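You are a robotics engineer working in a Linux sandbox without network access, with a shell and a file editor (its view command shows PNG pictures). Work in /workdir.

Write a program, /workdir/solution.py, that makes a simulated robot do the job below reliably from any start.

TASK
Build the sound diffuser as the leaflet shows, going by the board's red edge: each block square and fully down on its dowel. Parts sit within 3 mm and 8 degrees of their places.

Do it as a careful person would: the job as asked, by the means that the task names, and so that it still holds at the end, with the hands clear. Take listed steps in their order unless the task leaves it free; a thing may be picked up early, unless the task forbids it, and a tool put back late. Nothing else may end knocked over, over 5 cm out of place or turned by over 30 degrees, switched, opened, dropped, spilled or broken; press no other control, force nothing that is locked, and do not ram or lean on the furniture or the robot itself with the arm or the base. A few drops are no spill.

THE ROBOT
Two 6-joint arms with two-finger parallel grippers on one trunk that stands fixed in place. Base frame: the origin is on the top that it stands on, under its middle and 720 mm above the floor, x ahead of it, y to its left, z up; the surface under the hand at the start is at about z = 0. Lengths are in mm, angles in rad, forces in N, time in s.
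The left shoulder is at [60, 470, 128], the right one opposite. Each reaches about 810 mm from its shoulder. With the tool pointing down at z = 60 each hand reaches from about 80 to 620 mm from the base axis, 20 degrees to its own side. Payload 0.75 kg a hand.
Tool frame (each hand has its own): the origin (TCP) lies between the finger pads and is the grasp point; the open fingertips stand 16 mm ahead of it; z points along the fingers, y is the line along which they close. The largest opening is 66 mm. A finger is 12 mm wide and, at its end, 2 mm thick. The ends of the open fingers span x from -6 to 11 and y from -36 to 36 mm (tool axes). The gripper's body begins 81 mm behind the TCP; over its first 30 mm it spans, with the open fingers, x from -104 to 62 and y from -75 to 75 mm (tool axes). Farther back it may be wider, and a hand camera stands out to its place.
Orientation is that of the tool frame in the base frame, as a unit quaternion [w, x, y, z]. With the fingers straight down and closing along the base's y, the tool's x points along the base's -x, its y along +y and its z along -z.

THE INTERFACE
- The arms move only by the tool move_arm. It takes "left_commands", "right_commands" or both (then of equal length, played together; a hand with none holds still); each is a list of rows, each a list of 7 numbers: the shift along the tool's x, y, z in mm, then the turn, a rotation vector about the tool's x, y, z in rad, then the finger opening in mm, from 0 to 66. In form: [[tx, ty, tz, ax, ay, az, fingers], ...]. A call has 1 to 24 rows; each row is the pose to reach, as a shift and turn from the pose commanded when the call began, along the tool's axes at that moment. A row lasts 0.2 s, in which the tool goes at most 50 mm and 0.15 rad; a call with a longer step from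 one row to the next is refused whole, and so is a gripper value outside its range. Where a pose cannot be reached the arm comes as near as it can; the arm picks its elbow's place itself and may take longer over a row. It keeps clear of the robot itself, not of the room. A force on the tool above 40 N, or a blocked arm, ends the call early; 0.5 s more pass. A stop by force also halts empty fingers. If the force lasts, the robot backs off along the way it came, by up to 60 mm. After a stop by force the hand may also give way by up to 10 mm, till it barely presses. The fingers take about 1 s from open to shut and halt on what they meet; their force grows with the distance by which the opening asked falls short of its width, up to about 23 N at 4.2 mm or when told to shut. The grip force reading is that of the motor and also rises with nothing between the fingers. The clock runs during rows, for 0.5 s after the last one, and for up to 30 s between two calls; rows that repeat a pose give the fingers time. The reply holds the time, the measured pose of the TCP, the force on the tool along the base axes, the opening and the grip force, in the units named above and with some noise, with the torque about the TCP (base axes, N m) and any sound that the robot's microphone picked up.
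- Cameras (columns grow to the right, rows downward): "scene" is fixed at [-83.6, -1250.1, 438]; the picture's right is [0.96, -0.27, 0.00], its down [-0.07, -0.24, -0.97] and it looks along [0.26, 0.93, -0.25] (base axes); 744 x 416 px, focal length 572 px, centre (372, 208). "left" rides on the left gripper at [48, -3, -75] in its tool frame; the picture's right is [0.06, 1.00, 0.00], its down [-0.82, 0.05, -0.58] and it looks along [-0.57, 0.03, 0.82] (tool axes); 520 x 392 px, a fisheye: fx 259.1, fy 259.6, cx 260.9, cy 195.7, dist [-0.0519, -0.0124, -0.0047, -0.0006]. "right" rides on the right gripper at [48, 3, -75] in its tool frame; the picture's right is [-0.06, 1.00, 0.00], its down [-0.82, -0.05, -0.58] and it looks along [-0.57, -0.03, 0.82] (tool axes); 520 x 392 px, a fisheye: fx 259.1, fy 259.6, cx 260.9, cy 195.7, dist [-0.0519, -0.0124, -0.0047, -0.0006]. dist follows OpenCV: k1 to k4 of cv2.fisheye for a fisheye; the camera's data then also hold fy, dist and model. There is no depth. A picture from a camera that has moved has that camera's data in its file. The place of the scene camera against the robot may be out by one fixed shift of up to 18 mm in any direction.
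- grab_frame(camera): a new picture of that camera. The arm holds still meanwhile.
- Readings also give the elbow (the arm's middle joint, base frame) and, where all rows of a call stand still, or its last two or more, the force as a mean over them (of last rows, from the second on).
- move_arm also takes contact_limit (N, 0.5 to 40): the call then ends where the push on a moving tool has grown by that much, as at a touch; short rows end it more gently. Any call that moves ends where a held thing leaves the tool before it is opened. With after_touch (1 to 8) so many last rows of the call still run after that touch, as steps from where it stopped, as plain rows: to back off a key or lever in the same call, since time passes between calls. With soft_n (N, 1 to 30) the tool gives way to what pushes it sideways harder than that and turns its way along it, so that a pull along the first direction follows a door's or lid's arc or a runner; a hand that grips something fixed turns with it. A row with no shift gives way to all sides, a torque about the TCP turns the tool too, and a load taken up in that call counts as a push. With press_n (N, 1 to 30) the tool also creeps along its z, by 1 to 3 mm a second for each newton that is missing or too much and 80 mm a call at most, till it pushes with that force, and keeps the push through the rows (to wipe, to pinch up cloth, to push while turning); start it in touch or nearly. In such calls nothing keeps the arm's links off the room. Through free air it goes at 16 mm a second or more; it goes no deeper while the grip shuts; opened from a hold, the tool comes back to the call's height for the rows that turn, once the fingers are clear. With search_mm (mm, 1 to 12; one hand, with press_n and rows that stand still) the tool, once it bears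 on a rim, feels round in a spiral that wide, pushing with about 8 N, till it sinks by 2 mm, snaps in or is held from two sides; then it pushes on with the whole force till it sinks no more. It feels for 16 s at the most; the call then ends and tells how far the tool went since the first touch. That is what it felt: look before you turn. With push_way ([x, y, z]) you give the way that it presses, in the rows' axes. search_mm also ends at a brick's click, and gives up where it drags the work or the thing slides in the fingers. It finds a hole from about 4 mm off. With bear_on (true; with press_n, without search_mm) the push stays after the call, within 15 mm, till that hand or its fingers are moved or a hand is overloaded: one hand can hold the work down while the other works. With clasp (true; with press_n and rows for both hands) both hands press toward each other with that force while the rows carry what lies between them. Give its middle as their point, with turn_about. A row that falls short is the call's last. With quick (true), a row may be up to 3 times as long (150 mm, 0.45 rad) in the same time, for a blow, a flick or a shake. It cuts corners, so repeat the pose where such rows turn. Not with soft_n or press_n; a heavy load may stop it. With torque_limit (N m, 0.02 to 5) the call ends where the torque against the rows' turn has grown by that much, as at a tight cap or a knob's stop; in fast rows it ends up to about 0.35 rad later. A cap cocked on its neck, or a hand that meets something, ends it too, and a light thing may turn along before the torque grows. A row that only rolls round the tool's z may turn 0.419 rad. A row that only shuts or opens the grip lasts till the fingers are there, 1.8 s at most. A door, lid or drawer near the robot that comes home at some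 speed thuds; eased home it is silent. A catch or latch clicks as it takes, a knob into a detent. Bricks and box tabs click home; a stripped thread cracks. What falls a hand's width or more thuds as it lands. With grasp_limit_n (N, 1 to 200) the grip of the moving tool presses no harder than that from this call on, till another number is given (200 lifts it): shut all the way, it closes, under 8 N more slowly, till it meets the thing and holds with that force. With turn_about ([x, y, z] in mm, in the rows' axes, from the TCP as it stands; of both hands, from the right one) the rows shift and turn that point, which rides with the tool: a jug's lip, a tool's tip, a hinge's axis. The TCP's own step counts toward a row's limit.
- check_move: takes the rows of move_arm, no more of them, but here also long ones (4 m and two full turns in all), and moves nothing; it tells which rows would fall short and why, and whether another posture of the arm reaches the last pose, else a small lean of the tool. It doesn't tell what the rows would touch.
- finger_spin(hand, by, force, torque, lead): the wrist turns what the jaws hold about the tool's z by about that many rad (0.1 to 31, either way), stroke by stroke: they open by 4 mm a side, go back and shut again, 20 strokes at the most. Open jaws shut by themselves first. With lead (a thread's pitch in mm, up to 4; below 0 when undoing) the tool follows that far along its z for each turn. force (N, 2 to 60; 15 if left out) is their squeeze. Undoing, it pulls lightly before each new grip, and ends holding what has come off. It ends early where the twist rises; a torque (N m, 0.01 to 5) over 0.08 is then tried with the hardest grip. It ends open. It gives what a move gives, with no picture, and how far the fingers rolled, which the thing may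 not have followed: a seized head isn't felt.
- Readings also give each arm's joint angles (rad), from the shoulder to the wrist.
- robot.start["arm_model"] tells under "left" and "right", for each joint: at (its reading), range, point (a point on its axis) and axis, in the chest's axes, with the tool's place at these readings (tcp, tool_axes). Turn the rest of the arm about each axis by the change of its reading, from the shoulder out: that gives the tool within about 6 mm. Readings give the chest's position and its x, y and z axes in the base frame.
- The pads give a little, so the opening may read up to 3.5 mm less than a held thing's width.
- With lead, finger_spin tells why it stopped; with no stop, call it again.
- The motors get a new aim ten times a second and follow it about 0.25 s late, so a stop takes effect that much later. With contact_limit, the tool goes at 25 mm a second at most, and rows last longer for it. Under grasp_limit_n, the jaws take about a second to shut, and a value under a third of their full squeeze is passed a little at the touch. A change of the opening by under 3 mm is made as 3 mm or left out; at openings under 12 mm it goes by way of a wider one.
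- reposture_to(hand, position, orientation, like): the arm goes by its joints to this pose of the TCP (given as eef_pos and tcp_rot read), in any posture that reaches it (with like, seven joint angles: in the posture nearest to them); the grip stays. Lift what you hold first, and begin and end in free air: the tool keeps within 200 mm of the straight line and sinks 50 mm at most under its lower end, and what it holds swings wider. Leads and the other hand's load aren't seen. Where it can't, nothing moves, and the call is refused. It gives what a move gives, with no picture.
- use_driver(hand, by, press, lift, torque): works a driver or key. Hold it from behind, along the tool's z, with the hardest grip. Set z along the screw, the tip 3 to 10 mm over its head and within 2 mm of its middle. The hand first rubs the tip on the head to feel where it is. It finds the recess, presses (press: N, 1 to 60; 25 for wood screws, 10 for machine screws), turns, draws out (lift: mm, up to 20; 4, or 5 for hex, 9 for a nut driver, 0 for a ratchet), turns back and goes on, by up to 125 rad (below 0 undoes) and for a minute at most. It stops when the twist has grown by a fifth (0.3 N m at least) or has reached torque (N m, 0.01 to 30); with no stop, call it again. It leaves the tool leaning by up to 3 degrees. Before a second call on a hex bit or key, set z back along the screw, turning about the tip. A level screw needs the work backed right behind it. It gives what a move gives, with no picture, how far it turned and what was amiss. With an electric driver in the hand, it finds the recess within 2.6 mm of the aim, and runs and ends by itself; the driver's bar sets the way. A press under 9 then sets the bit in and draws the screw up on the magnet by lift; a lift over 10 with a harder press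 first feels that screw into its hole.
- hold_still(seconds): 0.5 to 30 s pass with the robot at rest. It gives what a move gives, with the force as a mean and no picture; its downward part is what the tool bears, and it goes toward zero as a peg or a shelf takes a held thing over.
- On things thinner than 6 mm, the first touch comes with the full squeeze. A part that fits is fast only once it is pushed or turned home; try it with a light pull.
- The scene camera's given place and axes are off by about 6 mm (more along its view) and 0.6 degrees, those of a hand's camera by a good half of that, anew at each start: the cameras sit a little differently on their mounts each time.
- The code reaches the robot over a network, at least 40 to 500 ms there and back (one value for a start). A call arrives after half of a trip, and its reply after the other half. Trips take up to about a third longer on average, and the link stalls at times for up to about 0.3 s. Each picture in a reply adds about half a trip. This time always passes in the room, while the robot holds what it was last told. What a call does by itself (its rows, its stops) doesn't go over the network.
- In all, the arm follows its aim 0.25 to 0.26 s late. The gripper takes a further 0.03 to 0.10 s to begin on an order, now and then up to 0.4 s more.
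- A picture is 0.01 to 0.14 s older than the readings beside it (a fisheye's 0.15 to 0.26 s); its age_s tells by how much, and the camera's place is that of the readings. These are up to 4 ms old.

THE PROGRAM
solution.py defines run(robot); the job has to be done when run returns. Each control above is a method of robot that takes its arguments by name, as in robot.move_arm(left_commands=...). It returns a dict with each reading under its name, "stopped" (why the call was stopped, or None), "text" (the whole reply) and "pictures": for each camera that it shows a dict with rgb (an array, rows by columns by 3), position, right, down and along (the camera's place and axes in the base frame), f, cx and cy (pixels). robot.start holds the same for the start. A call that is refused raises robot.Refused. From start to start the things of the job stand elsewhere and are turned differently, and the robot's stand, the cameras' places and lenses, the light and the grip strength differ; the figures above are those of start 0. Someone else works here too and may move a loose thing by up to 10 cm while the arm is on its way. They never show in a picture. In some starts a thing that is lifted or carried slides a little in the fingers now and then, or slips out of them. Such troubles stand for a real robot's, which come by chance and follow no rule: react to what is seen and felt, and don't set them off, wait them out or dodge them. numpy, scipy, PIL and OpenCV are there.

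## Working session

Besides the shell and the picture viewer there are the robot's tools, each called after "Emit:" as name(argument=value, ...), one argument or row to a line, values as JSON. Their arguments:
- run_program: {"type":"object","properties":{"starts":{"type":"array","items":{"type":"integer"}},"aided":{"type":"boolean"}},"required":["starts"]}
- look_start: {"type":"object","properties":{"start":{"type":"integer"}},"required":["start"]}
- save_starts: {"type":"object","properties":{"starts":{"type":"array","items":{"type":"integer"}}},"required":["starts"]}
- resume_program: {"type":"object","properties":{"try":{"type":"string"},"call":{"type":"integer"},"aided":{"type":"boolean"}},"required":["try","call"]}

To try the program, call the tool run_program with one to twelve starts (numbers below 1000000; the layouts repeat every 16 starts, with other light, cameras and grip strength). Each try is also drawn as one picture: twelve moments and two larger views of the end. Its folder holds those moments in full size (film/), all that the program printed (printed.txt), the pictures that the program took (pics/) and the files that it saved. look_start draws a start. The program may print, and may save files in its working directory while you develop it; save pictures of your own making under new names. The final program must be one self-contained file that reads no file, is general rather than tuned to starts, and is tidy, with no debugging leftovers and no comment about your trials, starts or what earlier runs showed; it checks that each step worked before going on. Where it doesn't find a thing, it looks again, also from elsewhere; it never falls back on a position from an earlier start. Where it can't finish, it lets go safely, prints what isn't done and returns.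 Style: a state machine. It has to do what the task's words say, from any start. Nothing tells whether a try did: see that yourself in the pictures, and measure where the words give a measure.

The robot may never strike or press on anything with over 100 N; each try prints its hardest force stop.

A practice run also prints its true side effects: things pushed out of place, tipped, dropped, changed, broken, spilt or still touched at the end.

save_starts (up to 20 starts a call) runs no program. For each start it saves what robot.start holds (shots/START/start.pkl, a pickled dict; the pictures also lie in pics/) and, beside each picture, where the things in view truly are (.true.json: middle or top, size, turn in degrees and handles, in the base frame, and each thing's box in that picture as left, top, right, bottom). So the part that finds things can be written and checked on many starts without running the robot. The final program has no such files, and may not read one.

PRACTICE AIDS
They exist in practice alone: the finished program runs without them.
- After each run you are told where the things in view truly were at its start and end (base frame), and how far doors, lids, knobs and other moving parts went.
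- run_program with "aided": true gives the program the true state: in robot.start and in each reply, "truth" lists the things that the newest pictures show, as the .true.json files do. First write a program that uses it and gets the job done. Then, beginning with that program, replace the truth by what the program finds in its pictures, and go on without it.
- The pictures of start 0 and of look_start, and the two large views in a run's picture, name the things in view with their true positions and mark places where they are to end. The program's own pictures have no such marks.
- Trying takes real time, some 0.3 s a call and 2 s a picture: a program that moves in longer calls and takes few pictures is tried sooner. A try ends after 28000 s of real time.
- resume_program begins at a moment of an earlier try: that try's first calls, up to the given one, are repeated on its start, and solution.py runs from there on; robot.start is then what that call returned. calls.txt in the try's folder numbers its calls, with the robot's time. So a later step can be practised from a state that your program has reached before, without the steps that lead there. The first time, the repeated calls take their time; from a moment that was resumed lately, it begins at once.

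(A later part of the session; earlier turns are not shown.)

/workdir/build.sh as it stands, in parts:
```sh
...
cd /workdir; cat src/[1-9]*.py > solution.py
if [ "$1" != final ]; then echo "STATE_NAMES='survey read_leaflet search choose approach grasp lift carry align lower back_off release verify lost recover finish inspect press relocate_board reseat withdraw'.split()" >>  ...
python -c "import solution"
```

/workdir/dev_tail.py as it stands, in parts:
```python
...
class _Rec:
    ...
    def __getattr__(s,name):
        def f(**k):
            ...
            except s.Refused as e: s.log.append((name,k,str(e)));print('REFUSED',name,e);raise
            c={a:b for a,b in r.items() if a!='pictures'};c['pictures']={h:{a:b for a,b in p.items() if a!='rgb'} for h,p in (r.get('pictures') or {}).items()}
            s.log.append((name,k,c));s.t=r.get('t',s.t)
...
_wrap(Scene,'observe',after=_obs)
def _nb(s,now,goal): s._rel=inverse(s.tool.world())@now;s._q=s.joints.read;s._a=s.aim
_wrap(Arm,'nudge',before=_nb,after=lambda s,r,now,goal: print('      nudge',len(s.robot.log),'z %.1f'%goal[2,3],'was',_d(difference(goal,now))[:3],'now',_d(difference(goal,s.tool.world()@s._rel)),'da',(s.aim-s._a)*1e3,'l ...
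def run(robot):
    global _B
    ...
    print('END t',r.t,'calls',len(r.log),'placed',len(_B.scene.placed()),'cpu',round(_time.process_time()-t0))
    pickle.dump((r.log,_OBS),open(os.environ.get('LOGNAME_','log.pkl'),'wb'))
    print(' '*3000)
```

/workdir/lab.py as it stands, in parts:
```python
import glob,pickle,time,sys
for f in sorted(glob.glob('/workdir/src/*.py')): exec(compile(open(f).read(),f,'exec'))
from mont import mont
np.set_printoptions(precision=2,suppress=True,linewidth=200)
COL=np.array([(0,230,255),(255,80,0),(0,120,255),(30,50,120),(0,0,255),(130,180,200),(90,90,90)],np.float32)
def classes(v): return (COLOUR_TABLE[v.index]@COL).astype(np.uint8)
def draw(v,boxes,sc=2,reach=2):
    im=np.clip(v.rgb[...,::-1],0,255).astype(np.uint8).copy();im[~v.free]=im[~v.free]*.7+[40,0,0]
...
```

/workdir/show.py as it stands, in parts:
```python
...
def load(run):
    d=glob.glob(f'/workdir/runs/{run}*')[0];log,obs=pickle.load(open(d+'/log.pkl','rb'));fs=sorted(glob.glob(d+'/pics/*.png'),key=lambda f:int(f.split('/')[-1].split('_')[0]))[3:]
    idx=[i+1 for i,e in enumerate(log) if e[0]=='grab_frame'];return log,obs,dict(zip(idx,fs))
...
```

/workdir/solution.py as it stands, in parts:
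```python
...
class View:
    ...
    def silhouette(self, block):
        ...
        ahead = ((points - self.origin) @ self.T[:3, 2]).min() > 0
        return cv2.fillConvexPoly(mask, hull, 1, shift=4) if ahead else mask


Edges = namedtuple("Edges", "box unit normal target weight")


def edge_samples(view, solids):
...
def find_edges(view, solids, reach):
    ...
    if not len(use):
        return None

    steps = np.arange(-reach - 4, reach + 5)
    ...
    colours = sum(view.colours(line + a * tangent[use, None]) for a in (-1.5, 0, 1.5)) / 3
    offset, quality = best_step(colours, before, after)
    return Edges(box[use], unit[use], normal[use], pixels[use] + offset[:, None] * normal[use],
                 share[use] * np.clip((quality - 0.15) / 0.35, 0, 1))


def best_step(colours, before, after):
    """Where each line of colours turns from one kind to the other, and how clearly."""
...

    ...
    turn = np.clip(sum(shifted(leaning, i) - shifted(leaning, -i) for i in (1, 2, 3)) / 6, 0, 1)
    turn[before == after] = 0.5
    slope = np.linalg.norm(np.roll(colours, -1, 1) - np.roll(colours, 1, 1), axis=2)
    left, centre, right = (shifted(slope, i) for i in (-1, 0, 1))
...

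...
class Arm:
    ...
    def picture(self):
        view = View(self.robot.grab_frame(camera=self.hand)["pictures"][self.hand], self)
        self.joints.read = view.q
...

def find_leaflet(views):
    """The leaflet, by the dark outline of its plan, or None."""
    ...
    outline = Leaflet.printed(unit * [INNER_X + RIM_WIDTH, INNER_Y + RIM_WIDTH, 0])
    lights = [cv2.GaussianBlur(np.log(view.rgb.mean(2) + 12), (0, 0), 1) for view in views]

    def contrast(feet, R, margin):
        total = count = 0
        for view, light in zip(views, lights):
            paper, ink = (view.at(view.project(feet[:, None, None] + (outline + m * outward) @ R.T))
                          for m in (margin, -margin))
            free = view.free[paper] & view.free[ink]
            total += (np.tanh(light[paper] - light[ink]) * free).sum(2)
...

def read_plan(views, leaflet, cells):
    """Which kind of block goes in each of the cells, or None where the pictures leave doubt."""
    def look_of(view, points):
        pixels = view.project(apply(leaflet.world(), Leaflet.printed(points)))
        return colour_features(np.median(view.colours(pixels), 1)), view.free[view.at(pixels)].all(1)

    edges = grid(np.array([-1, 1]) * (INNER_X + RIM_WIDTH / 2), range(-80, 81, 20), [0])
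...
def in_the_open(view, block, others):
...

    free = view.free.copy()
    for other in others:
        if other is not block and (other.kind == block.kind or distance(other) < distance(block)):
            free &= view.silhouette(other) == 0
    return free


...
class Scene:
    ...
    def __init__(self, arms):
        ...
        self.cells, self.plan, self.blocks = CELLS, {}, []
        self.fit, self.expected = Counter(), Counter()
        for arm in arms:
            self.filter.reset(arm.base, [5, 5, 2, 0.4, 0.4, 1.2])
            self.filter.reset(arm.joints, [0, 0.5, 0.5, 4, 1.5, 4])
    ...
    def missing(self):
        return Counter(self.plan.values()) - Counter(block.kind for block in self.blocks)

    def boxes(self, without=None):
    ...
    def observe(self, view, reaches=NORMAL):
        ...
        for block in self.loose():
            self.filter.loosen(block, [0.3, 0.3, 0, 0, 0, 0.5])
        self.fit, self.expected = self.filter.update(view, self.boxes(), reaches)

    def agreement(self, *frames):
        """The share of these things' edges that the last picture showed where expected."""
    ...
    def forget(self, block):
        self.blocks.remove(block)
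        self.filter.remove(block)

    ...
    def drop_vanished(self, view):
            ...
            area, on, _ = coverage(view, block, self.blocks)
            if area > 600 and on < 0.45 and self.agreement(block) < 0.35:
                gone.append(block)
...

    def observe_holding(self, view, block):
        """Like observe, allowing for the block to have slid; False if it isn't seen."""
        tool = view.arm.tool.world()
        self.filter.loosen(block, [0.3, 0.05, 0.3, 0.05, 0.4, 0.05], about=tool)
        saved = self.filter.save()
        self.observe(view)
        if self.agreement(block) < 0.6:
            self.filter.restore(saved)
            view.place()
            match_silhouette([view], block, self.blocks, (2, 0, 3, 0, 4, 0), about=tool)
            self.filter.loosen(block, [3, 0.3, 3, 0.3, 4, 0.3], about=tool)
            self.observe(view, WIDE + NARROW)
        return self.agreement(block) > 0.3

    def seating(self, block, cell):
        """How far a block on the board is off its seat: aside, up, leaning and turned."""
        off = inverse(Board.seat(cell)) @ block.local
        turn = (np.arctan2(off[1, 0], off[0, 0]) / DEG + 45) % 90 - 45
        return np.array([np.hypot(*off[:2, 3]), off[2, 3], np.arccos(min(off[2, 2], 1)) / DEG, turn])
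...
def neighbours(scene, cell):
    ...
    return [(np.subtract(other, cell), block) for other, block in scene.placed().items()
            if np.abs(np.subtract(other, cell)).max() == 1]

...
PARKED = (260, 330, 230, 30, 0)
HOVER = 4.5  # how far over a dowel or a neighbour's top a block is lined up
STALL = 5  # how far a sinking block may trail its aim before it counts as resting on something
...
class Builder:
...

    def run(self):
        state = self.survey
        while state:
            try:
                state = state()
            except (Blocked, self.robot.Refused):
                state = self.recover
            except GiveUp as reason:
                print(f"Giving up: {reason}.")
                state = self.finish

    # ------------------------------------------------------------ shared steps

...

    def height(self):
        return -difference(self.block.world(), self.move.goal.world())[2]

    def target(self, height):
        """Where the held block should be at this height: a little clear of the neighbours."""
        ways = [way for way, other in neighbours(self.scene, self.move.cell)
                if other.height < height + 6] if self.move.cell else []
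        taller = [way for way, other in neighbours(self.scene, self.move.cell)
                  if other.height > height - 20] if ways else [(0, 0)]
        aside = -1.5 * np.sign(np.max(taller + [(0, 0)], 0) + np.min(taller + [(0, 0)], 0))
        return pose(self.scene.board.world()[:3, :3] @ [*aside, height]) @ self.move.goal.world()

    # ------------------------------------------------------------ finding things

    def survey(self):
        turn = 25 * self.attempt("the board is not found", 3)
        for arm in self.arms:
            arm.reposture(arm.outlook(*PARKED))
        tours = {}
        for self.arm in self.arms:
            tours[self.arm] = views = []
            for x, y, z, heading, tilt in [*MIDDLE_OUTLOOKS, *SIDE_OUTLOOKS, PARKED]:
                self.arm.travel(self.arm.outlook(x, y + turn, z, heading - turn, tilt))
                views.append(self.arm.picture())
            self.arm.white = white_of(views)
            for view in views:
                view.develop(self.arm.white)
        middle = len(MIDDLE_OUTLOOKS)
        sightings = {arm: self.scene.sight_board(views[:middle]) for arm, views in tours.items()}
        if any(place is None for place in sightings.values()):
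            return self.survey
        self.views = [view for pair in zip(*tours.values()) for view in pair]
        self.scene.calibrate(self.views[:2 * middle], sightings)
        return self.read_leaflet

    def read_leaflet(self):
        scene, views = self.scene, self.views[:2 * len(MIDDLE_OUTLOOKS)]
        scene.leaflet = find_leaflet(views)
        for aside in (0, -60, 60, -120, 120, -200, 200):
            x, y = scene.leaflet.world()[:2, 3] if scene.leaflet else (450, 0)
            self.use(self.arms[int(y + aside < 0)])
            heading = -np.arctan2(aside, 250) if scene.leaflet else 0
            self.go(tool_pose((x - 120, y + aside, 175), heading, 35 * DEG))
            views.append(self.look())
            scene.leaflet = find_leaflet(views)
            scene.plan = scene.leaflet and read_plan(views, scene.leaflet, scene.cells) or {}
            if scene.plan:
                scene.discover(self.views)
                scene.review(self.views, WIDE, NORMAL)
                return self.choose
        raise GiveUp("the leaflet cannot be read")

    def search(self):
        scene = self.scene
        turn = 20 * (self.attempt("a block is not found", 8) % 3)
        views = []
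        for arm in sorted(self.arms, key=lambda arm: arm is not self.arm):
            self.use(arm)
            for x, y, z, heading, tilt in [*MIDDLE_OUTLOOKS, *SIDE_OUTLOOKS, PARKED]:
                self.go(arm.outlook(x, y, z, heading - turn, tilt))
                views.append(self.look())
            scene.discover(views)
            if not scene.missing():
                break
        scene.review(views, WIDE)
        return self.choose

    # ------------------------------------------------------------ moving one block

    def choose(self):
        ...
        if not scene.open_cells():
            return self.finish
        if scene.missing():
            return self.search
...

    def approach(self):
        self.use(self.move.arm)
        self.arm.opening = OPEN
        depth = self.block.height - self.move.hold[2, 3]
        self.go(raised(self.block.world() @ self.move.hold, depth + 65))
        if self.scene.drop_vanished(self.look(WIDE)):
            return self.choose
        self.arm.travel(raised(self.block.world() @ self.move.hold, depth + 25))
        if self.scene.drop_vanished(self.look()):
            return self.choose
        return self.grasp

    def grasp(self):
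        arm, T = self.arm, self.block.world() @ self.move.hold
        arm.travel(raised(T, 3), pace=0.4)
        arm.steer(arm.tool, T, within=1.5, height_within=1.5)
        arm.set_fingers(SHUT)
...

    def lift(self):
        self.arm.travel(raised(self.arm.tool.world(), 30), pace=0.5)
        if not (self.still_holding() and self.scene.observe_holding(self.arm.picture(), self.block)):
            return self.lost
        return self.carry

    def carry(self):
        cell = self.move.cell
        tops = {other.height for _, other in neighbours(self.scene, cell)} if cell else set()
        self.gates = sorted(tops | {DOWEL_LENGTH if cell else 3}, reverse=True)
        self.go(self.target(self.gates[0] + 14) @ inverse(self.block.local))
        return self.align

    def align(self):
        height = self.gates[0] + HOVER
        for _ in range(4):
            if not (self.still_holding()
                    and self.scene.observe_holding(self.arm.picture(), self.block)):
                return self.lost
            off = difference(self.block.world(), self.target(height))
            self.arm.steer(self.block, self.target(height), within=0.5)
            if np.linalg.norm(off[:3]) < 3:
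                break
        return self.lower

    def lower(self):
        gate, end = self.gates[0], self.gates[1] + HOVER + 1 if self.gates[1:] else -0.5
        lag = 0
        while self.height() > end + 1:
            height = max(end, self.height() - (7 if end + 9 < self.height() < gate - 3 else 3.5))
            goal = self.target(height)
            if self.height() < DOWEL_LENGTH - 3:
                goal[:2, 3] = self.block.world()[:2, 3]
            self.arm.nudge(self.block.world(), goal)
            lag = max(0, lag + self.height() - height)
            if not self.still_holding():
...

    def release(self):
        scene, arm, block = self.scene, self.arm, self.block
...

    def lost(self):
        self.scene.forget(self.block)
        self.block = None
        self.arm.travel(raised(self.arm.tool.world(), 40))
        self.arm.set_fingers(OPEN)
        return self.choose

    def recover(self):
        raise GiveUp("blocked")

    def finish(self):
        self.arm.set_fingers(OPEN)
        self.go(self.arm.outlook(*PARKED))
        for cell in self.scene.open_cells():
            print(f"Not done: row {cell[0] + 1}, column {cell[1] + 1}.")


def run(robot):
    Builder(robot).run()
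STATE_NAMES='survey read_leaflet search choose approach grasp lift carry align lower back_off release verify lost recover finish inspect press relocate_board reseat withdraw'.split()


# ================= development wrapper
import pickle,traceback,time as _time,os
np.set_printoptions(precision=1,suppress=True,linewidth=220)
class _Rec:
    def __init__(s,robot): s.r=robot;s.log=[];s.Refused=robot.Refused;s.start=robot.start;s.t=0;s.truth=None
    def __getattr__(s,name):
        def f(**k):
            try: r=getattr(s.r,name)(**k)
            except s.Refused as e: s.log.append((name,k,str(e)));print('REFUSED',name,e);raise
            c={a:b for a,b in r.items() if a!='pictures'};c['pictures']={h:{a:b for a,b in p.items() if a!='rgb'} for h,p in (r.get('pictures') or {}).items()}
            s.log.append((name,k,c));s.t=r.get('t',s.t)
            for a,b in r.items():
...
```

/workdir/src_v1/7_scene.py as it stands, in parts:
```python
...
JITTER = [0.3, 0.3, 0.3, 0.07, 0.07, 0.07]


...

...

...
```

View /workdir/v/a.png

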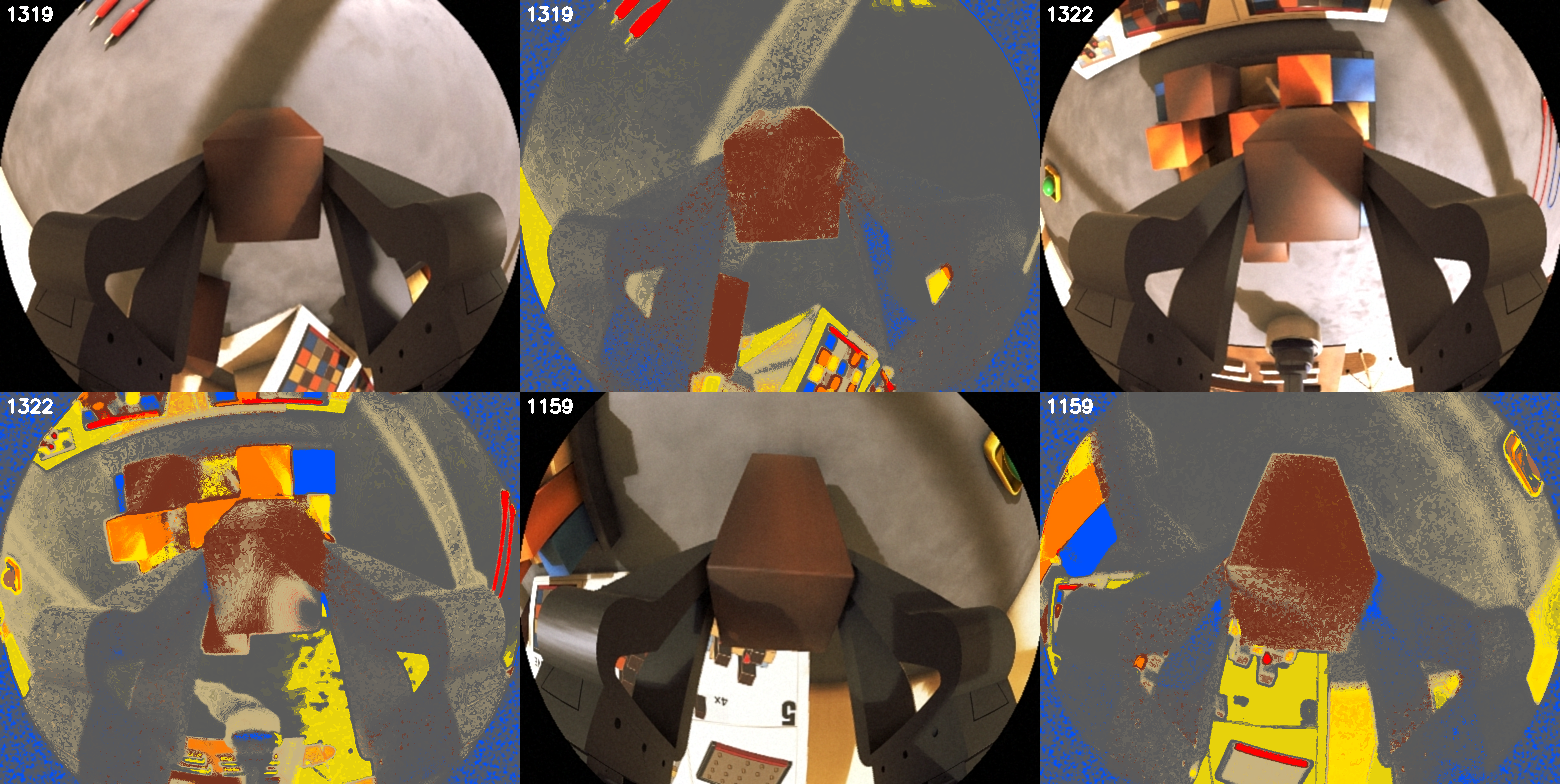

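```bash
cd /workdir && python - <<'E'
def sub(p,a,b):
    s=open(p).read();assert s.count(a)==1,(p,a,s.count(a));open(p,'w').write(s.replace(a,b))
def between(p,a,b,t):
    s=open(p).read();i=s.index(a);j=s.index(b,i) if b else len(s);open(p,'w').write(s[:i]+t+s[j:])
open('ed.py','w').write('''import glob
def _p(p): return glob.glob('/workdir/src/%s_*.py'%p)[0] if isinstance(p,int) else p
def sub(p,a,b):
    p=_p(p);s=open(p).read();assert s.count(a)==1,(p,a,s.count(a));open(p,'w').write(s.replace(a,b))
def between(p,a,b,t):
    p=_p(p);s=open(p).read();i=s.index(a);j=s.index(b,i) if b else len(s);open(p,'w').write(s[:i]+t+s[j:])
''')
from ed import *
sub(4,"offset, quality = best_step(colours, before, after)","offset, quality = best_step(colours, before, after, any_colour=reach <= 3)")
sub(4,"def best_step(colours, before, after):","def best_step(colours, before, after, any_colour):")
sub(4,"    turn[before == after] = 0.5\n","    turn = np.maximum(turn, 0.45 * any_colour)\n")
sub(4,"np.clip((quality - 0.15) / 0.35, 0, 1)","np.clip((quality - 0.18) / 0.32, 0, 1)")
sub(4,"""        return cv2.fillConvexPoly(mask, hull, 1, shift=4) if ahead else mask
""","""        return cv2.fillConvexPoly(mask, hull, 1, shift=4) if ahead else mask

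    def clear_of(self, blocks):
        \"\"\"The free pixels that none of these blocks covers.\"\"\"
        return self.free & (sum(map(self.silhouette, blocks)) == 0)
""")
sub(6,"""    free = view.free.copy()
    for other in others:
        if other is not block and (other.kind == block.kind or distance(other) < distance(block)):
            free &= view.silhouette(other) == 0
    return free
""","""    return view.clear_of(other for other in others if other is not block
                         and (other.kind == block.kind or distance(other) < distance(block)))
""")
sub(6,"def find_leaflet(views):","def find_leaflet(views, blocks):")
sub(6,"""(0, 0), 1) for view in views]

    def contrast""","""(0, 0), 1) for view in views]
    masks = [view.clear_of(blocks) for view in views]

    def contrast""")
sub(6,"for view, light in zip(views, lights):","for view, light, mask in zip(views, lights, masks):")
sub(6,"free = view.free[paper] & view.free[ink]","free = mask[paper] & mask[ink]")
sub(6,"def read_plan(views, leaflet, cells):","def read_plan(views, leaflet, cells, blocks):")
sub(6,"""        return colour_features(np.median(view.colours(pixels), 1)), view.free[view.at(pixels)].all(1)
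""","""        return (colour_features(np.median(view.colours(pixels), 1)),
                view.clear_of(blocks)[view.at(pixels)].all(1))
""")
sub(7,"""        return Counter(self.plan.values()) - Counter(block.kind for block in self.blocks)
""","""        \"\"\"How many blocks of each kind are yet to be found; any number till the plan is read.\"\"\"
        wanted = self.plan.values() or [*HEIGHTS] * len(CELLS)
        return Counter(wanted) - Counter(block.kind for block in self.blocks)
""")
sub(7,"""        self.fit, self.expected = Counter(), Counter()
""","""        self.fit, self.expected = Counter(), Counter()
        self.last_seen = []
""")
sub(7,"""            self.filter.loosen(block, [0.3, 0.3, 0, 0, 0, 0.5])
""","""            self.filter.loosen(block, [0.3, 0.3, 0, 0, 0, 0.5])
        for block in self.placed().values():
            self.filter.loosen(block, [0, 0, 0, 0, 0, 0.5])
""")
sub(7,"""        self.blocks.remove(block)
""","""        self.last_seen.append(block.world()[:3, 3])
        self.blocks.remove(block)
""")
sub(7,"if area > 600 and on < 0.45 and self.agreement(block) < 0.35:","if area > 600 and on < 0.45 and self.agreement(block) < 0.4:")
between(7,"    def observe_holding","    def seating",'''    def observe_holding(self, view, block):
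        """Like observe, allowing for the block to have slid between the fingers."""
        tool, before, fits = view.arm.tool.world(), self.filter.save(), []
        for slide, reaches in ((0.3, NORMAL), (3, WIDE + NARROW), (4, WIDE + NARROW)):
            self.filter.restore(before)
            view.place()
            if len(fits) == 2:
                match_silhouette([view], block, self.blocks, (2, 0, 3, 0, 4, 0), about=tool)
            self.filter.loosen(block, slide * np.array([1, 0.1, 1, 0.1, 1.3, 0.1]), about=tool)
            self.observe(view, reaches)
            fits.append((self.agreement(block) - 0.03 * slide, self.filter.save(),
                         self.fit, self.expected))
            if self.agreement(block) > 0.75:
                break
        _, best, self.fit, self.expected = max(fits, key=lambda fit: fit[0])
        self.filter.restore(best)

''')
between(9,"HOVER = 4.5","SEATED",'''HOVER = 5  # how far over a dowel or a neighbour's top a block is lined up
DOWEL_GATE = 12.5  # the height at which a block that misses its dowel comes to rest
''')
between(9,"    def run(self):","    # ------------------------------------------------------------ shared",'''    def run(self):
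        state = self.survey
        while state:
            try:
                state = state()
            except (Blocked, self.robot.Refused):
                state = self.report if state == self.withdraw else self.recover
            except GiveUp as reason:
                print(f"Giving up: {reason}.")
                state = self.withdraw

''')
between(9,"    def height(self):","    # ------------------------------------------------------------ finding",'''    def height(self):
        return -difference(self.block.world(), self.move.goal.world())[2]

    def target(self, height):
        """Where the held block should be at this height: a little clear of the neighbours."""
        ways = [(0, 0)] + [way for way, other in neighbours(self.scene, self.move.cell)
                           if DOWEL_GATE + 10 < height < other.height + 20]
        aside = -1.5 * np.sign(np.max(ways, 0) + np.min(ways, 0))
        return pose(self.scene.board.world()[:3, :3] @ [*aside, height]) @ self.move.goal.world()

    def sink(self, height):
        """Lowers the held block to this height; False if it rests on something above that."""
        for _ in range(2):
            goal = self.target(height)
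            if self.height() < DOWEL_GATE - 2:
                goal[:2, 3] = self.block.world()[:2, 3]
            self.arm.nudge(self.block, goal, square=False)
            if self.height() < height + 2:
                return True
        return False

    def outlooks(self):
        """Arms and poses to look from: round the places where blocks were, then all over."""
        for place in self.scene.last_seen[-2:]:
            arm = self.arm if self.arm.side * place[1] > -60 else self.arms[int(place[1] < 0)]
            x, y, _ = place - arm.shoulder[:3, 3]
            for turn in (0, 70, -70):
                yield arm, tool_pose((*place[:2], 210), np.arctan2(y, x) + turn * DEG)
        for turn in (0, 25):
            for arm in sorted(self.arms, key=lambda arm: arm is not self.arm):
                for x, y, z, heading, tilt in [*SIDE_OUTLOOKS, *MIDDLE_OUTLOOKS]:
                    yield arm, arm.outlook(x, y, z, heading - turn, tilt)

''')
between(9,"    def read_leaflet(self):","    # ------------------------------------------------------------ moving",'''    def read_leaflet(self):
        scene, views = self.scene, self.views[:2 * len(MIDDLE_OUTLOOKS)]
        scene.leaflet = find_leaflet(views, scene.blocks)
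        scene.discover(self.views)
        scene.review(self.views, WIDE, NORMAL)
        for aside in (0, 70, -70, 140, -140, 210, -210):
            x, y = scene.leaflet.world()[:2, 3] if scene.leaflet else (450, 0)
            self.use(self.arms[int(y + aside < 0)])
            heading = -np.arctan2(aside, 250) if scene.leaflet else 0
            self.go(tool_pose((x - 120, y + aside, 175), heading, 35 * DEG))
            views.append(self.look())
            scene.leaflet = find_leaflet(views, scene.blocks)
            if scene.leaflet:
                scene.plan = read_plan(views, scene.leaflet, scene.cells, scene.blocks)
            if scene.plan:
                return self.choose
        raise GiveUp("the leaflet cannot be read")

    def search(self):
        self.attempt("the blocks are not where they are seen", 15)
        scene, views = self.scene, []
        for arm, T in self.outlooks():
            if scene.obstacles().gaps(apply(arm.leaned_into_reach(T), HAND)).min() > 20:
                self.use(arm)
                self.go(T)
                views.append(self.look())
                scene.discover(views)
            if not scene.missing():
                scene.review(views, WIDE)
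                scene.last_seen.clear()
                return self.choose
        raise GiveUp("a block is not found")

''')
sub(6,"""        return None
    return {cell: list""","""        return {}
    return {cell: list""")
sub(6,"cells, or None where the pictures leave doubt","cells; empty where the pictures leave doubt")
sub(9,"            return self.finish\n","            return self.inspect\n")
between(9,"    def approach(self):","    def grasp(self):",'''    def approach(self):
        scene, block = self.scene, self.block
        self.use(self.move.arm)
        self.arm.opening = OPEN
        depth = block.height - self.move.hold[2, 3]
        for move, rise in ((self.go, 65), (self.arm.travel, 25)):
            move(raised(block.world() @ self.move.hold, depth + rise))
            scene.filter.loosen(block, [2, 2, 0, 0, 0, 3])
            scene.drop_vanished(self.look(WIDE))
            if block in scene.blocks and scene.agreement(block) < 0.55:
                scene.forget(block)
            if block not in scene.blocks or scene.missing():
                return self.choose
        return self.grasp

''')
between(9,"    def lift(self):","    def release(self):",'''    def lift(self):
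        self.arm.travel(raised(self.arm.tool.world(), 30), pace=0.5)
        if not self.still_holding():
            return self.lost
        self.scene.observe_holding(self.arm.picture(), self.block)
        return self.carry

    def carry(self):
        tops = {other.height for _, other in neighbours(self.scene, self.move.cell)}
        self.gates = sorted(tops | {DOWEL_GATE}, reverse=True)
        self.go(self.target(self.gates[0] + 16) @ inverse(self.block.local))
        return self.align

    def align(self):
        if not self.still_holding():
            return self.lost
        self.scene.observe_holding(self.arm.picture(), self.block)
        self.arm.steer(self.block, self.target(self.gates[0] + HOVER), within=0.9)
        return self.lower

    def lower(self):
        first, last = self.gates[0] - 4, self.gates[1] + HOVER + 3 if self.gates[1:] else -0.5
        for height in np.linspace(first, last, 2 + int((first - last) / 10)):
            if not self.sink(height):
                return self.release if self.height() < DOWEL_GATE / 2 else self.back_off
        self.gates.pop(0)
        return self.align if self.gates else self.release

    def back_off(self):
        self.attempt("a block does not go onto its dowel", 12, self.block)
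        self.arm.steer(self.block, self.target(self.gates[0] + HOVER + 7), within=3, height_within=3)
        self.scene.filter.loosen(self.scene.board, [1, 1, 0, 0, 0, 0.4])
        return self.align

''')
between(9,"    def lost(self):","def run(robot):",'''    def lost(self):
        self.scene.forget(self.block)
        self.block = None
        self.arm.travel(raised(self.arm.tool.world(), 40))
        self.arm.set_fingers(OPEN)
        return self.choose

    def recover(self):
        self.attempt("the arm keeps being stopped", 10)
        arm = self.arm
        arm.travel(raised(arm.tool.world(), 40), pace=0.5)
        arm.reposture(raised(arm.tool.world(), 20))
        if self.held():
            return self.carry if self.still_holding() else self.lost
        return self.choose if self.scene.plan else self.survey

    def inspect(self):
        for outlook in MIDDLE_OUTLOOKS[:3]:
            self.go(self.arm.outlook(*outlook))
            self.look()
        return self.withdraw

    def withdraw(self):
        self.arm.set_fingers(OPEN)
        self.go(self.arm.outlook(*PARKED))
        return self.report

    def report(self):
        for cell in self.scene.open_cells():
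            print(f"Not done: row {cell[0] + 1}, column {cell[1] + 1}.")


''')
sub(8,"            if np.abs(np.subtract(other, cell)).max() == 1]","            if cell and np.abs(np.subtract(other, cell)).max() == 1]")
between('dev_tail.py',"def _nb(","def run(robot)",'''def _nb(s,fr,goal,square=True): s._was=_d(difference(goal,fr.world()));s._q=s.joints.read;s._a=s.aim
_wrap(Arm,'nudge',before=_nb,after=lambda s,r,fr,goal,square=True: print('      nudge',len(s.robot.log),'zs'[square]+' %.1f'%goal[2,3],'was',s._was[:3],'now',_d(difference(goal,fr.world())),'dq',((s.joints.read-s._q)*1e3).round(),'bias',(s.bias*1e3).round(),'F',s.force.round()))
''')
sub('dev_tail.py',"    pickle.dump((r.log","    print('SEAT',np.abs([_B.scene.seating(b,c) for c,b in _B.scene.placed().items()]+[[0]*4]).max(0))\n    pickle.dump((r.log")
E
./build.sh; cat > replay.py <<'E'
"""replay(run, module, until) feeds the logged replies to a module's Builder"""
import glob,pickle,cv2,importlib.util,sys,numpy as np
np.set_printoptions(precision=2,suppress=True,linewidth=200)
class Stop(BaseException): pass
class Replay:
    class Refused(Exception): pass
    def __init__(s,run,until=10**9):
        d=glob.glob(f'/workdir/runs/{run}*')[0];s.all=pickle.load(open(d+'/log.pkl','rb'))[0];s.n=0;s.until=until;s.start={}
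        fs=sorted(glob.glob(d+'/pics/*.png'),key=lambda f:int(f.split('/')[-1].split('_')[0]));idx=[i for i,e in enumerate(s.all) if e[0]=='grab_frame'];s.fs=dict(zip(idx,fs[len(fs)-len(idx):]))
    def __getattr__(s,name):
        if name.startswith('__'): raise AttributeError
        def f(**k):
            if s.n>=min(s.until,len(s.all)): raise Stop('end')
            n,k0,r=s.all[s.n]
            if n!=name: raise Stop('diverged at %d'%s.n)
            s.n+=1
            if isinstance(r,str): raise s.Refused(r)
            if n=='grab_frame': h=k0['camera'];r=dict(r,pictures={h:dict(r['pictures'][h],rgb=cv2.imread(s.fs[s.n-1])[...,::-1])})
            return r
        return f
def module(run=None):
    """the clean program of a run (or of src) as module 'sol'"""
    import types
    src=open(glob.glob(f'/workdir/runs/{run}*')[0]+'/solution.py').read().split('STATE_NAMES=')[0] if run else ''.join(open(f).read() for f in sorted(glob.glob('/workdir/src/*.py')))
    m=types.ModuleType('sol');sys.modules['sol']=m;open('/tmp/sol.py','w').write(src);exec(compile(src,'/tmp/sol.py','exec'),m.__dict__);return m
def replay(run,m,until=10**9):
    B=m.Builder(Replay(run,until));m.B=B
    try: B.run()
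    except Stop as e: print(run,e)
    return B
E
cat > t30.py <<'E'
from replay import *
import time
m=module()
for run in sys.argv[1:]:
    t=time.time();B=replay(run,m,64);S=B.scene
    print(B.robot.n,''.join('YBON-'[S.plan.get(c,4)] for c in m.CELLS),m.Counter(b.kind for b in S.blocks),S.leaflet.local[:2,3],round(time.time()-t))
E
python t30.py 010_start17 010_start18 010_start19 010_start22
```

```text
010_start17 end
64 BON-BYNBYOO-ONYBNYOB Counter({2: 5, 1: 5, 3: 4, 0: 4}) [ 517.5 -146.4] 17
010_start18 end
64 -------------------- Counter({2: 5, 1: 4, 0: 4, 3: 2}) [ 532.67 -179.21] 13
010_start19 end
64 BON-BYNBYOO-ONYBNYOB Counter({2: 5, 1: 5, 3: 4, 0: 4}) [468.98 -54.41] 18
010_start22 end
64 BON-BYNBYOO-ONYBNYOB Counter({2: 5, 1: 5, 3: 4, 0: 4}) [518.    17.61] 14
```

```bash
cd /workdir && cat > t31.py <<'E'
from replay import *
import lab
m=module();B=replay('010_start18',m,63);S=B.scene
for a in B.arms: print(a.hand,a.white,a.joints.local/m.DEG,lab.xyy(a.base.local),m.difference(a.mount,a.camera.local))
print(lab.xyy(S.board.local),[(b.kind,lab.xyy(b.local).round().tolist()) for b in S.blocks])
V=[v for v in B.views if v.arm.hand=='right']
print([round(S.review([v],m.NARROW),2) for v in V])
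lab.mont([f(V[i]) for i in (0,7,8) for f in (lambda v:lab.draw(v,S.boxes(),1),lab.classes)],'v/a.png',2)
E
python t31.py
```

```text
010_start18 end
left [1.11 1.01 0.88] [ 0.1   0.27  0.13 -0.18 -0.27  0.43] [ 57.18 466.21   0.15] [-3.94 -0.06  0.29 -0.   -0.    0.  ]
right [1.12 1.02 0.87] [-0.08 -0.32 -0.54  5.03 -1.63 -3.73] [  52.56 -480.65   -1.28] [-4.7  -2.44  9.29  0.01 -0.    0.  ]
[346.96 -54.66   0.16] [(3, [445.0, 222.0, 70.0]), (3, [505.0, -370.0, 27.0]), (2, [463.0, 114.0, -11.0]), (2, [607.0, 328.0, 62.0]), (2, [348.0, 111.0, -4.0]), (2, [370.0, 260.0, 3.0]), (2, [308.0, -300.0, 24.0]), (1, [319.0, -227.0, 19.0]), (1, [352.0, 186.0, 16.0]), (1, [115.0, -16.0, 31.0]), (1, [427.0, -418.0, 47.0]), (0, [347.0, -448.0, 56.0]), (0, [263.0, 243.0, 16.0]), (0, [115.0, 169.0, 48.0]), (0, [69.0, -232.0, -12.0])]
[np.float64(0.9), np.float64(0.82), np.float64(0.83), np.float64(0.82), np.float64(0.82), np.float64(0.81), np.float64(0.85), np.float64(0.85), np.float64(0.79), np.float64(0.81), np.float64(0.88), np.float64(0.84), np.float64(0.87), np.float64(0.88)]
```

View /workdir/v/a.png

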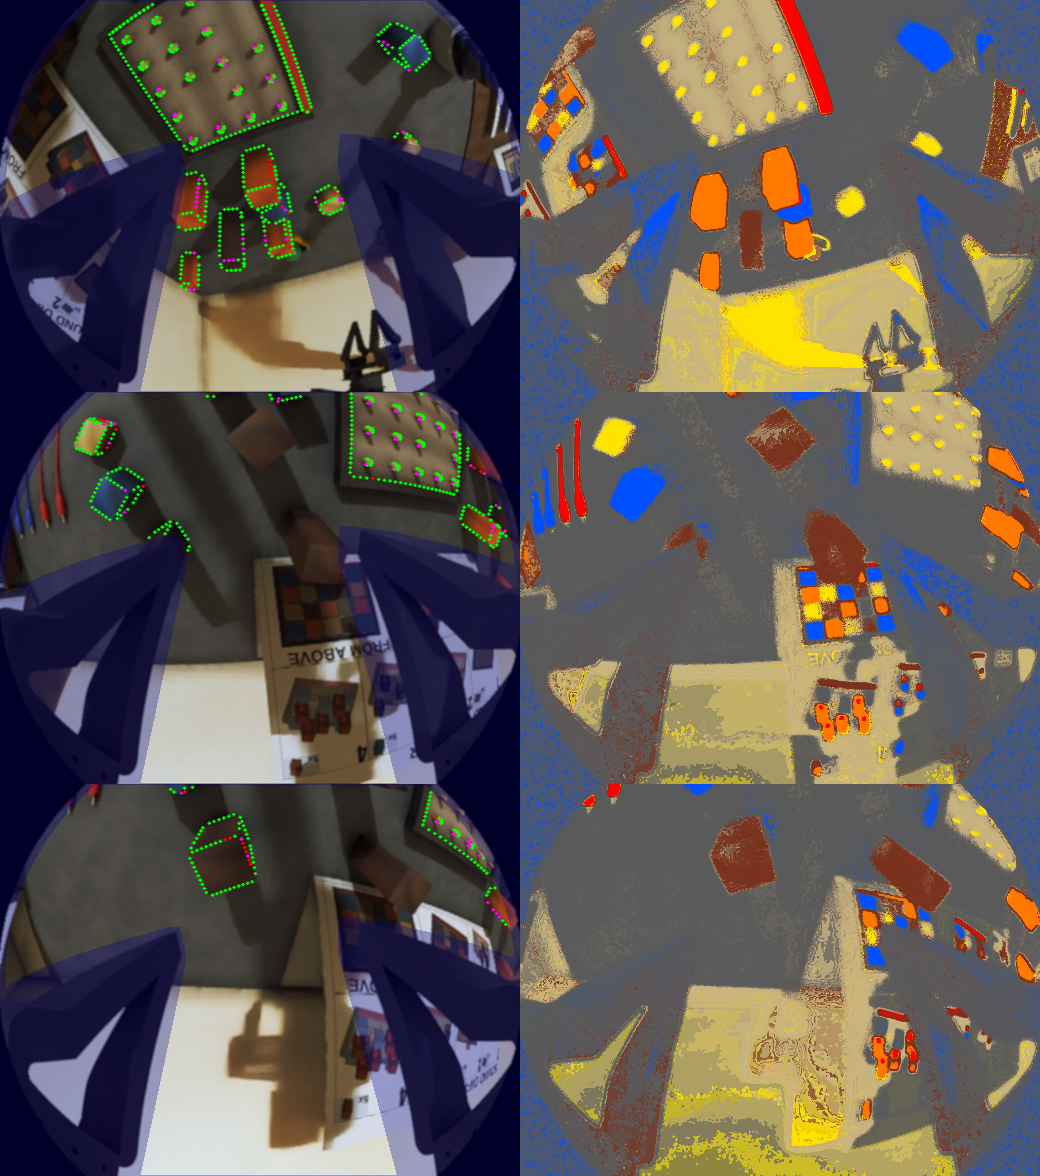

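```bash
cd /workdir && cat > t31.py <<'E'
from replay import *
import lab
m=module();g=m.Scene.review
def rv(s,views,*r):
    x=g(s,views,*r);a=m.B.arms[1];print(len(views),len(s.blocks),round(x,2),a.joints.local/m.DEG,lab.xyy(a.base.local),m.difference(a.mount,a.camera.local)[:3],lab.xyy(s.board.local));return x
m.Scene.review=rv
ge=m.examine
def ex(v,k,sp,kn):
    b,su=ge(v,k,sp,kn);print('   ex',k,np.array(sp),lab.xyy(b.local),round(su,2));return b,su
m.examine=ex
B=replay('010_start18',m,61);S=B.scene
for i in range(2):
    S.discover(B.views)
    for arm in B.arms:
            S.filter.reset(arm.base, [5, 5, 2, 0.4, 0.4, 1.2])
            S.filter.reset(arm.joints, [0, 0.5, 0.5, 4, 1.5, 4])
            S.filter.reset(arm.camera, [3, 3, 3, 0.4, 0.4, 0.4])
    S.review(B.views,m.WIDE,m.NORMAL)
E
python t31.py
```

```text
8 0 0.81 [0. 0. 0. 0. 0. 0.] [  60. -470.    0.] [0. 0. 0.] [348.05 -49.03  -0.08]
8 0 0.73 [-0.06 -0.24 -0.6   4.96 -1.55 -3.89] [  61.98 -467.01   -0.35] [-5.23 -2.66  7.57] [348.88 -37.55   1.36]
14 0 0.8 [-0.1  -0.47 -0.56  4.89 -1.57 -3.94] [  56.43 -468.5    -1.02] [-4.59 -3.23  8.18] [348.72 -42.87   0.69]
   ex 3 [445 230] [441.39 226.27  71.17] 0.78
   ex 3 [ 400 -275] [ 407.95 -276.99   29.96] 0.46
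   ex 3 [ 520 -390] [ 501.46 -390.05   34.56] 0.54
   ex 3 [ 560 -225] [ 515.27 -214.99   43.98] 0.44
   ex 2 [460 125] [463.08 126.46  -6.1 ] 0.9
   ex 2 [605 335] [601.79 332.53  67.69] 0.87
   ex 2 [350 120] [347.24 123.13  -2.49] 0.87
   ex 2 [370 270] [367.47 271.41  12.92] 0.85
   ex 2 [ 315 -320] [ 314.85 -319.48   19.53] 0.79
   ex 1 [ 325 -240] [ 323.88 -217.83   11.71] 0.6
   ex 1 [350 195] [351.44 197.39  15.98] 0.91
   ex 1 [120 -10] [118.39  -6.77  29.72] 0.69
   ex 1 [ 425 -440] [ 421.94 -443.03   45.76] 0.69
   ex 1 [ 170 -200] [ 177.29 -213.83    7.9 ] 0.35
   ex 0 [ 345 -475] [ 338.75 -473.89   53.2 ] 0.65
   ex 0 [265 255] [261.67 249.55  13.48] 0.78
   ex 0 [115 180] [116.2  175.67  48.01] 0.76
   ex 0 [  80 -245] [  93.62 -248.95   -9.75] 0.49
28 15 0.86 [-0.07 -0.33 -0.52  5.03 -1.65 -3.73] [  52.64 -480.65   -1.27] [-4.72 -2.44  9.28] [346.98 -54.64   0.16]
010_start18 end
   ex 3 [ 500 -205] [ 496.73 -206.4   -15.05] 0.77
   ex 3 [ 390 -265] [ 387.28 -263.45   35.46] 0.79
   ex 3 [ 570 -175] [ 564.08 -172.6    58.77] 0.15
   ex 1 [ 160 -200] [ 161.12 -197.38   64.09] 0.92
28 18 0.87 [-0.01 -0.22 -0.59  5.02 -1.62 -3.77] [  52.37 -480.92   -1.34] [-4.73 -2.35  9.18] [346.89 -54.63   0.17]
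28 18 0.86 [ 0.06 -0.2  -0.6   5.02 -1.61 -3.81] [  52.28 -481.     -1.4 ] [-4.74 -2.33  9.18] [346.81 -54.66   0.17]
```

```bash
cd /workdir && python - <<'E'
from ed import *
between(7,"        for arm in arms:\n            self.filter.reset(arm.base","    def placed(self)",'''        self.doubt_calibration()

    def doubt_calibration(self):
        for arm in self.arms:
            self.filter.reset(arm.base, [5, 5, 2, 0.4, 0.4, 1.2])
            self.filter.reset(arm.joints, [0, 0.5, 0.5, 4, 1.5, 4])
            self.filter.reset(arm.tool, JITTER)
            self.filter.reset(arm.camera, [3, 3, 6, 0.4, 0.4, 0.4])

''')
sub(7,"        self.filter = Filter()\n","        self.arms, self.filter = arms, Filter()\n")
sub(7,"    def drop_vanished(",'''    def take_stock(self, views):
        """Finds the blocks in rounds, as each round's blocks improve the calibration."""
        for _ in range(4):
            known = len(self.blocks)
            self.discover(views)
            self.doubt_calibration()
            for block in self.blocks:
                self.filter.reset(block, JUST_FOUND)
            self.review(views, WIDE, NORMAL)
            if len(self.blocks) == known:
                break

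    def drop_vanished(''')
sub(7,"block.local, [5, 5, 0, 0, 0, 8])","block.local, JUST_FOUND)")
sub(7,"JITTER = [0.3, 0.3, 0.3, 0.07, 0.07, 0.07]\n","JITTER = [0.3, 0.3, 0.3, 0.07, 0.07, 0.07]\nJUST_FOUND = [5, 5, 0, 0, 0, 8]\n")
sub(9,"""        scene.discover(self.views)
        scene.review(self.views, WIDE, NORMAL)
""","""        scene.take_stock(self.views)
""")
sub('t30.py',"round(time.time()-t))","round(time.time()-t),[a.base.local[:3,3] for a in B.arms])")
E
./build.sh; export OMP_NUM_THREADS=1; python t30.py 010_start17 010_start18 & python t30.py 010_start19 010_start22; wait
```

```text
010_start19 end
64 BON-BYNBYOO-ONYBNYOB Counter({2: 5, 1: 5, 3: 4, 0: 4}) [468.54 -54.9 ] 22 [array([ 64.1 , 472.85, 130.25]), array([  45.46, -465.21,  130.24])]
010_start22 end
64 BON-BYNBYOO-ONYBNYOB Counter({2: 5, 1: 5, 3: 4, 0: 4}) [518.2   17.48] 19 [array([ 56.86, 476.02, 128.92]), array([  60.7 , -471.15,  129.74])]
010_start17 end
64 BON-BYNBYOO-ONYBNYOB Counter({2: 5, 1: 5, 3: 4, 0: 4}) [ 517.59 -145.39] 21 [array([ 70.09, 473.35, 129.37]), array([  53.19, -468.37,  128.83])]
010_start18 end
64 -------------------- Counter({2: 5, 1: 5, 3: 4, 0: 4}) [ 534.11 -178.1 ] 26 [array([ 57.55, 467.17, 130.59]), array([  53.77, -480.25,  128.12])]
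```

```bash
cd /workdir && cat > t31.py <<'E'
from replay import *
m=module();B=replay('010_start18',m,60);S=B.scene;R=B.robot;R.until=999;views=B.views[:14]
for n in (62,66,64,70,68,75):
    R.n=n-1;a=B.arms[R.all[n-1][1]['camera']=='right'];v=a.picture();S.observe(v);views.append(v)
    S.leaflet=m.find_leaflet(views,S.blocks);p=m.read_plan(views,S.leaflet,S.cells,S.blocks);print(n,S.leaflet.local[:2,3],''.join('YBON-'[p.get(c,4)] for c in m.CELLS))
E
python t31.py
```

```text
010_start18 end
62 [ 533.41 -177.33] --------------------
66 [ 533.55 -177.84] --------------------
64 [ 534.25 -178.19] --------------------
70 [ 533.57 -177.87] --------------------
68 [ 534.08 -178.85] --------------------
75 [ 534.49 -178.39] BON-BYNBYOO-ONYBNYOB
```

Emit:
run_program(
  starts=[18,19,20],
)

```text
start 18: the program ran to its end; ended at 1053 s after 622 calls; force stops 0; side effects: none; picture: runs/016_start18/film.png
truly, at the start (base frame, mm): diffuser block middle [117.0, 173.0, 15.0], turned 137.0 degrees; diffuser block middle [71.0, -227.0, 15.0], turned -12.0 degrees; diffuser block middle [348.0, -442.0, 15.0], turned -125.0 degrees; diffuser block middle [265.0, 247.0, 15.0], turned 16.0 degrees; diffuser block middle [320.0, -221.0, 28.0], turned -71.0 degrees; diffuser block middle [354.0, 190.0, 28.0], turned -74.0 degrees; diffuser block middle [118.0, -10.0, 28.0], turned -59.0 degrees; diffuser block middle [163.0, -192.0, 28.0], turned -117.0 degrees; diffuser block middle [427.0, -412.0, 28.0], turned 47.0 degrees; diffuser block middle [349.0, 115.0, 40.0], turned 86.0 degrees; diffuser block middle [371.0, 264.0, 40.0], turned -87.0 degrees; diffuser block middle [607.0, 330.0, 40.0], turned 63.0 degrees; diffuser block middle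 [309.0, -294.0, 40.0], turned -66.0 degrees; diffuser block middle [464.0, 118.0, 40.0], turned 169.0 degrees; diffuser block middle [504.0, -365.0, 53.0], turned 116.0 degrees; diffuser block middle [496.0, -202.0, 53.0], turned -101.0 degrees
truly, at the end (base frame, mm): diffuser block middle [328.0, 30.0, 33.0], turned 90.0 degrees; diffuser block middle [408.0, -50.0, 33.0], turned -91.0 degrees; diffuser block middle [368.0, -130.0, 33.0], turned -1.0 degrees; diffuser block middle [328.0, -90.0, 33.0], turned -90.0 degrees; diffuser block middle [288.0, -130.0, 46.0], turned 180.0 degrees; diffuser block middle [408.0, 30.0, 46.0], turned -180.0 degrees; diffuser block middle [288.0, 30.0, 46.0], turned 0.0 degrees; diffuser block middle [408.0, -130.0, 46.0], turned 179.0 degrees; diffuser block middle [328.0, -50.0, 46.0], turned 90.0 degrees; diffuser block middle [408.0, -90.0, 58.0], turned 89.0 degrees; diffuser block middle [368.0, 30.0, 58.0], turned -91.0 degrees; diffuser block middle [368.0, -50.0, 58.0], turned 1.0 degrees; diffuser block middle [328.0, -130.0, 58.0], turned 91.0 degrees; diffuser block middle [288.0, -10.0, 58.0], turned 91.0 degrees; diffuser block middle [368.0, -90.0, 71.0], turned 180.0 degrees; diffuser block middle [408.0, -10.0, 71.0], turned -90.0 degrees

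start 19: the program ran to its end; ended at 884 s after 602 calls; force stops 0; side effects: none; picture: runs/016_start19/film.png
truly, at the start (base frame, mm): diffuser block middle [103.0, 185.0, 15.0], turned 120.0 degrees; diffuser block middle [141.0, -238.0, 15.0], turned -135.0 degrees; diffuser block middle [219.0, -308.0, 15.0], turned -79.0 degrees; diffuser block middle [154.0, 254.0, 15.0], turned -39.0 degrees; diffuser block middle [339.0, -173.0, 28.0], turned -104.0 degrees; diffuser block middle [259.0, 179.0, 28.0], turned -177.0 degrees; diffuser block middle [138.0, 112.0, 28.0], turned 63.0 degrees; diffuser block middle [133.0, -77.0, 28.0], turned 136.0 degrees; diffuser block middle [354.0, -390.0, 28.0], turned -146.0 degrees; diffuser block middle [319.0, 168.0, 40.0], turned -167.0 degrees; diffuser block middle [325.0, 301.0, 40.0], turned -67.0 degrees; diffuser block middle [512.0, 339.0, 40.0], turned -114.0 degrees; diffuser block middle [324.0, -264.0, 40.0], turned -108.0 degrees; diffuser block middle [419.0, 194.0, 40.0], turned -112.0 degrees; diffuser block middle [400.0, -307.0, 53.0], turned -126.0 degrees; diffuser block middle [550.0, -214.0, 53.0], turned -58.0 degrees
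truly, at the end (base frame, mm): diffuser block middle [368.0, -80.0, 33.0], turned -90.0 degrees; diffuser block middle [328.0, -40.0, 33.0], turned 0.0 degrees; diffuser block middle [328.0, 80.0, 33.0], turned -90.0 degrees; diffuser block middle [328.0, 0.0, 46.0], turned 0.0 degrees; diffuser block middle [288.0, 80.0, 46.0], turned 179.0 degrees; diffuser block middle [408.0, 80.0, 46.0], turned 90.0 degrees; diffuser block middle [288.0, -80.0, 46.0], turned 90.0 degrees; diffuser block middle [408.0, -80.0, 46.0], turned -180.0 degrees; diffuser block middle [368.0, 0.0, 58.0], turned 90.0 degrees; diffuser block middle [368.0, 80.0, 58.0], turned 0.0 degrees; diffuser block middle [408.0, -40.0, 58.0], turned 91.0 degrees; diffuser block middle [328.0, -80.0, 58.0], turned -89.0 degrees; diffuser block middle [288.0, 40.0, 58.0], turned 90.0 degrees; diffuser block middle [368.0, -40.0, 71.0], turned 1.0 degrees; diffuser block middle [328.0, 40.0, 71.0], turned 0.0 degrees; diffuser block middle [408.0, 40.0, 71.0], turned -180.0 degrees

start 20: the program ran to its end; ended at 854 s after 571 calls; force stops 0; side effects: none; picture: runs/016_start20/film.png
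truly, at the start (base frame, mm): diffuser block middle [309.0, 440.0, 15.0], turned 10.0 degrees; diffuser block middle [102.0, -50.0, 15.0], turned 165.0 degrees; diffuser block middle [200.0, -194.0, 15.0], turned -92.0 degrees; diffuser block middle [203.0, 321.0, 15.0], turned -99.0 degrees; diffuser block middle [268.0, -174.0, 28.0], turned 17.0 degrees; diffuser block middle [292.0, 270.0, 28.0], turned 173.0 degrees; diffuser block middle [211.0, 161.0, 28.0], turned 67.0 degrees; diffuser block middle [175.0, 19.0, 28.0], turned 98.0 degrees; diffuser block middle [326.0, -320.0, 28.0], turned -65.0 degrees; diffuser block middle [287.0, 206.0, 40.0], turned -85.0 degrees; diffuser block middle [315.0, 365.0, 40.0], turned 116.0 degrees; diffuser block middle [393.0, 436.0, 40.0], turned -62.0 degrees; diffuser block middle [353.0, -205.0, 40.0], turned -59.0 degrees; diffuser block middle [464.0, 242.0, 40.0], turned 113.0 degrees; diffuser block middle [419.0, -296.0, 53.0], turned -9.0 degrees; diffuser block middle [421.0, -209.0, 53.0], turned -71.0 degrees
truly, at the end (base frame, mm): diffuser block middle [328.0, 130.0, 33.0], turned 179.0 degrees; diffuser block middle [408.0, 50.0, 33.0], turned 180.0 degrees; diffuser block middle [368.0, -30.0, 33.0], turned 0.0 degrees; diffuser block middle [328.0, 10.0, 33.0], turned -180.0 degrees; diffuser block middle [288.0, -30.0, 46.0], turned -90.0 degrees; diffuser block middle [328.0, 50.0, 46.0], turned -180.0 degrees; diffuser block middle [288.0, 130.0, 46.0], turned 90.0 degrees; diffuser block middle [408.0, 130.0, 46.0], turned -180.0 degrees; diffuser block middle [408.0, -30.0, 46.0], turned -90.0 degrees; diffuser block middle [288.0, 90.0, 58.0], turned -90.0 degrees; diffuser block middle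 [408.0, 10.0, 58.0], turned 88.0 degrees; diffuser block middle [368.0, 130.0, 58.0], turned -90.0 degrees; diffuser block middle [328.0, -30.0, 58.0], turned -89.0 degrees; diffuser block middle [368.0, 50.0, 58.0], turned -1.0 degrees; diffuser block middle [288.0, 50.0, 71.0], turned 0.0 degrees; diffuser block middle [368.0, 10.0, 71.0], turned -90.0 degrees
```

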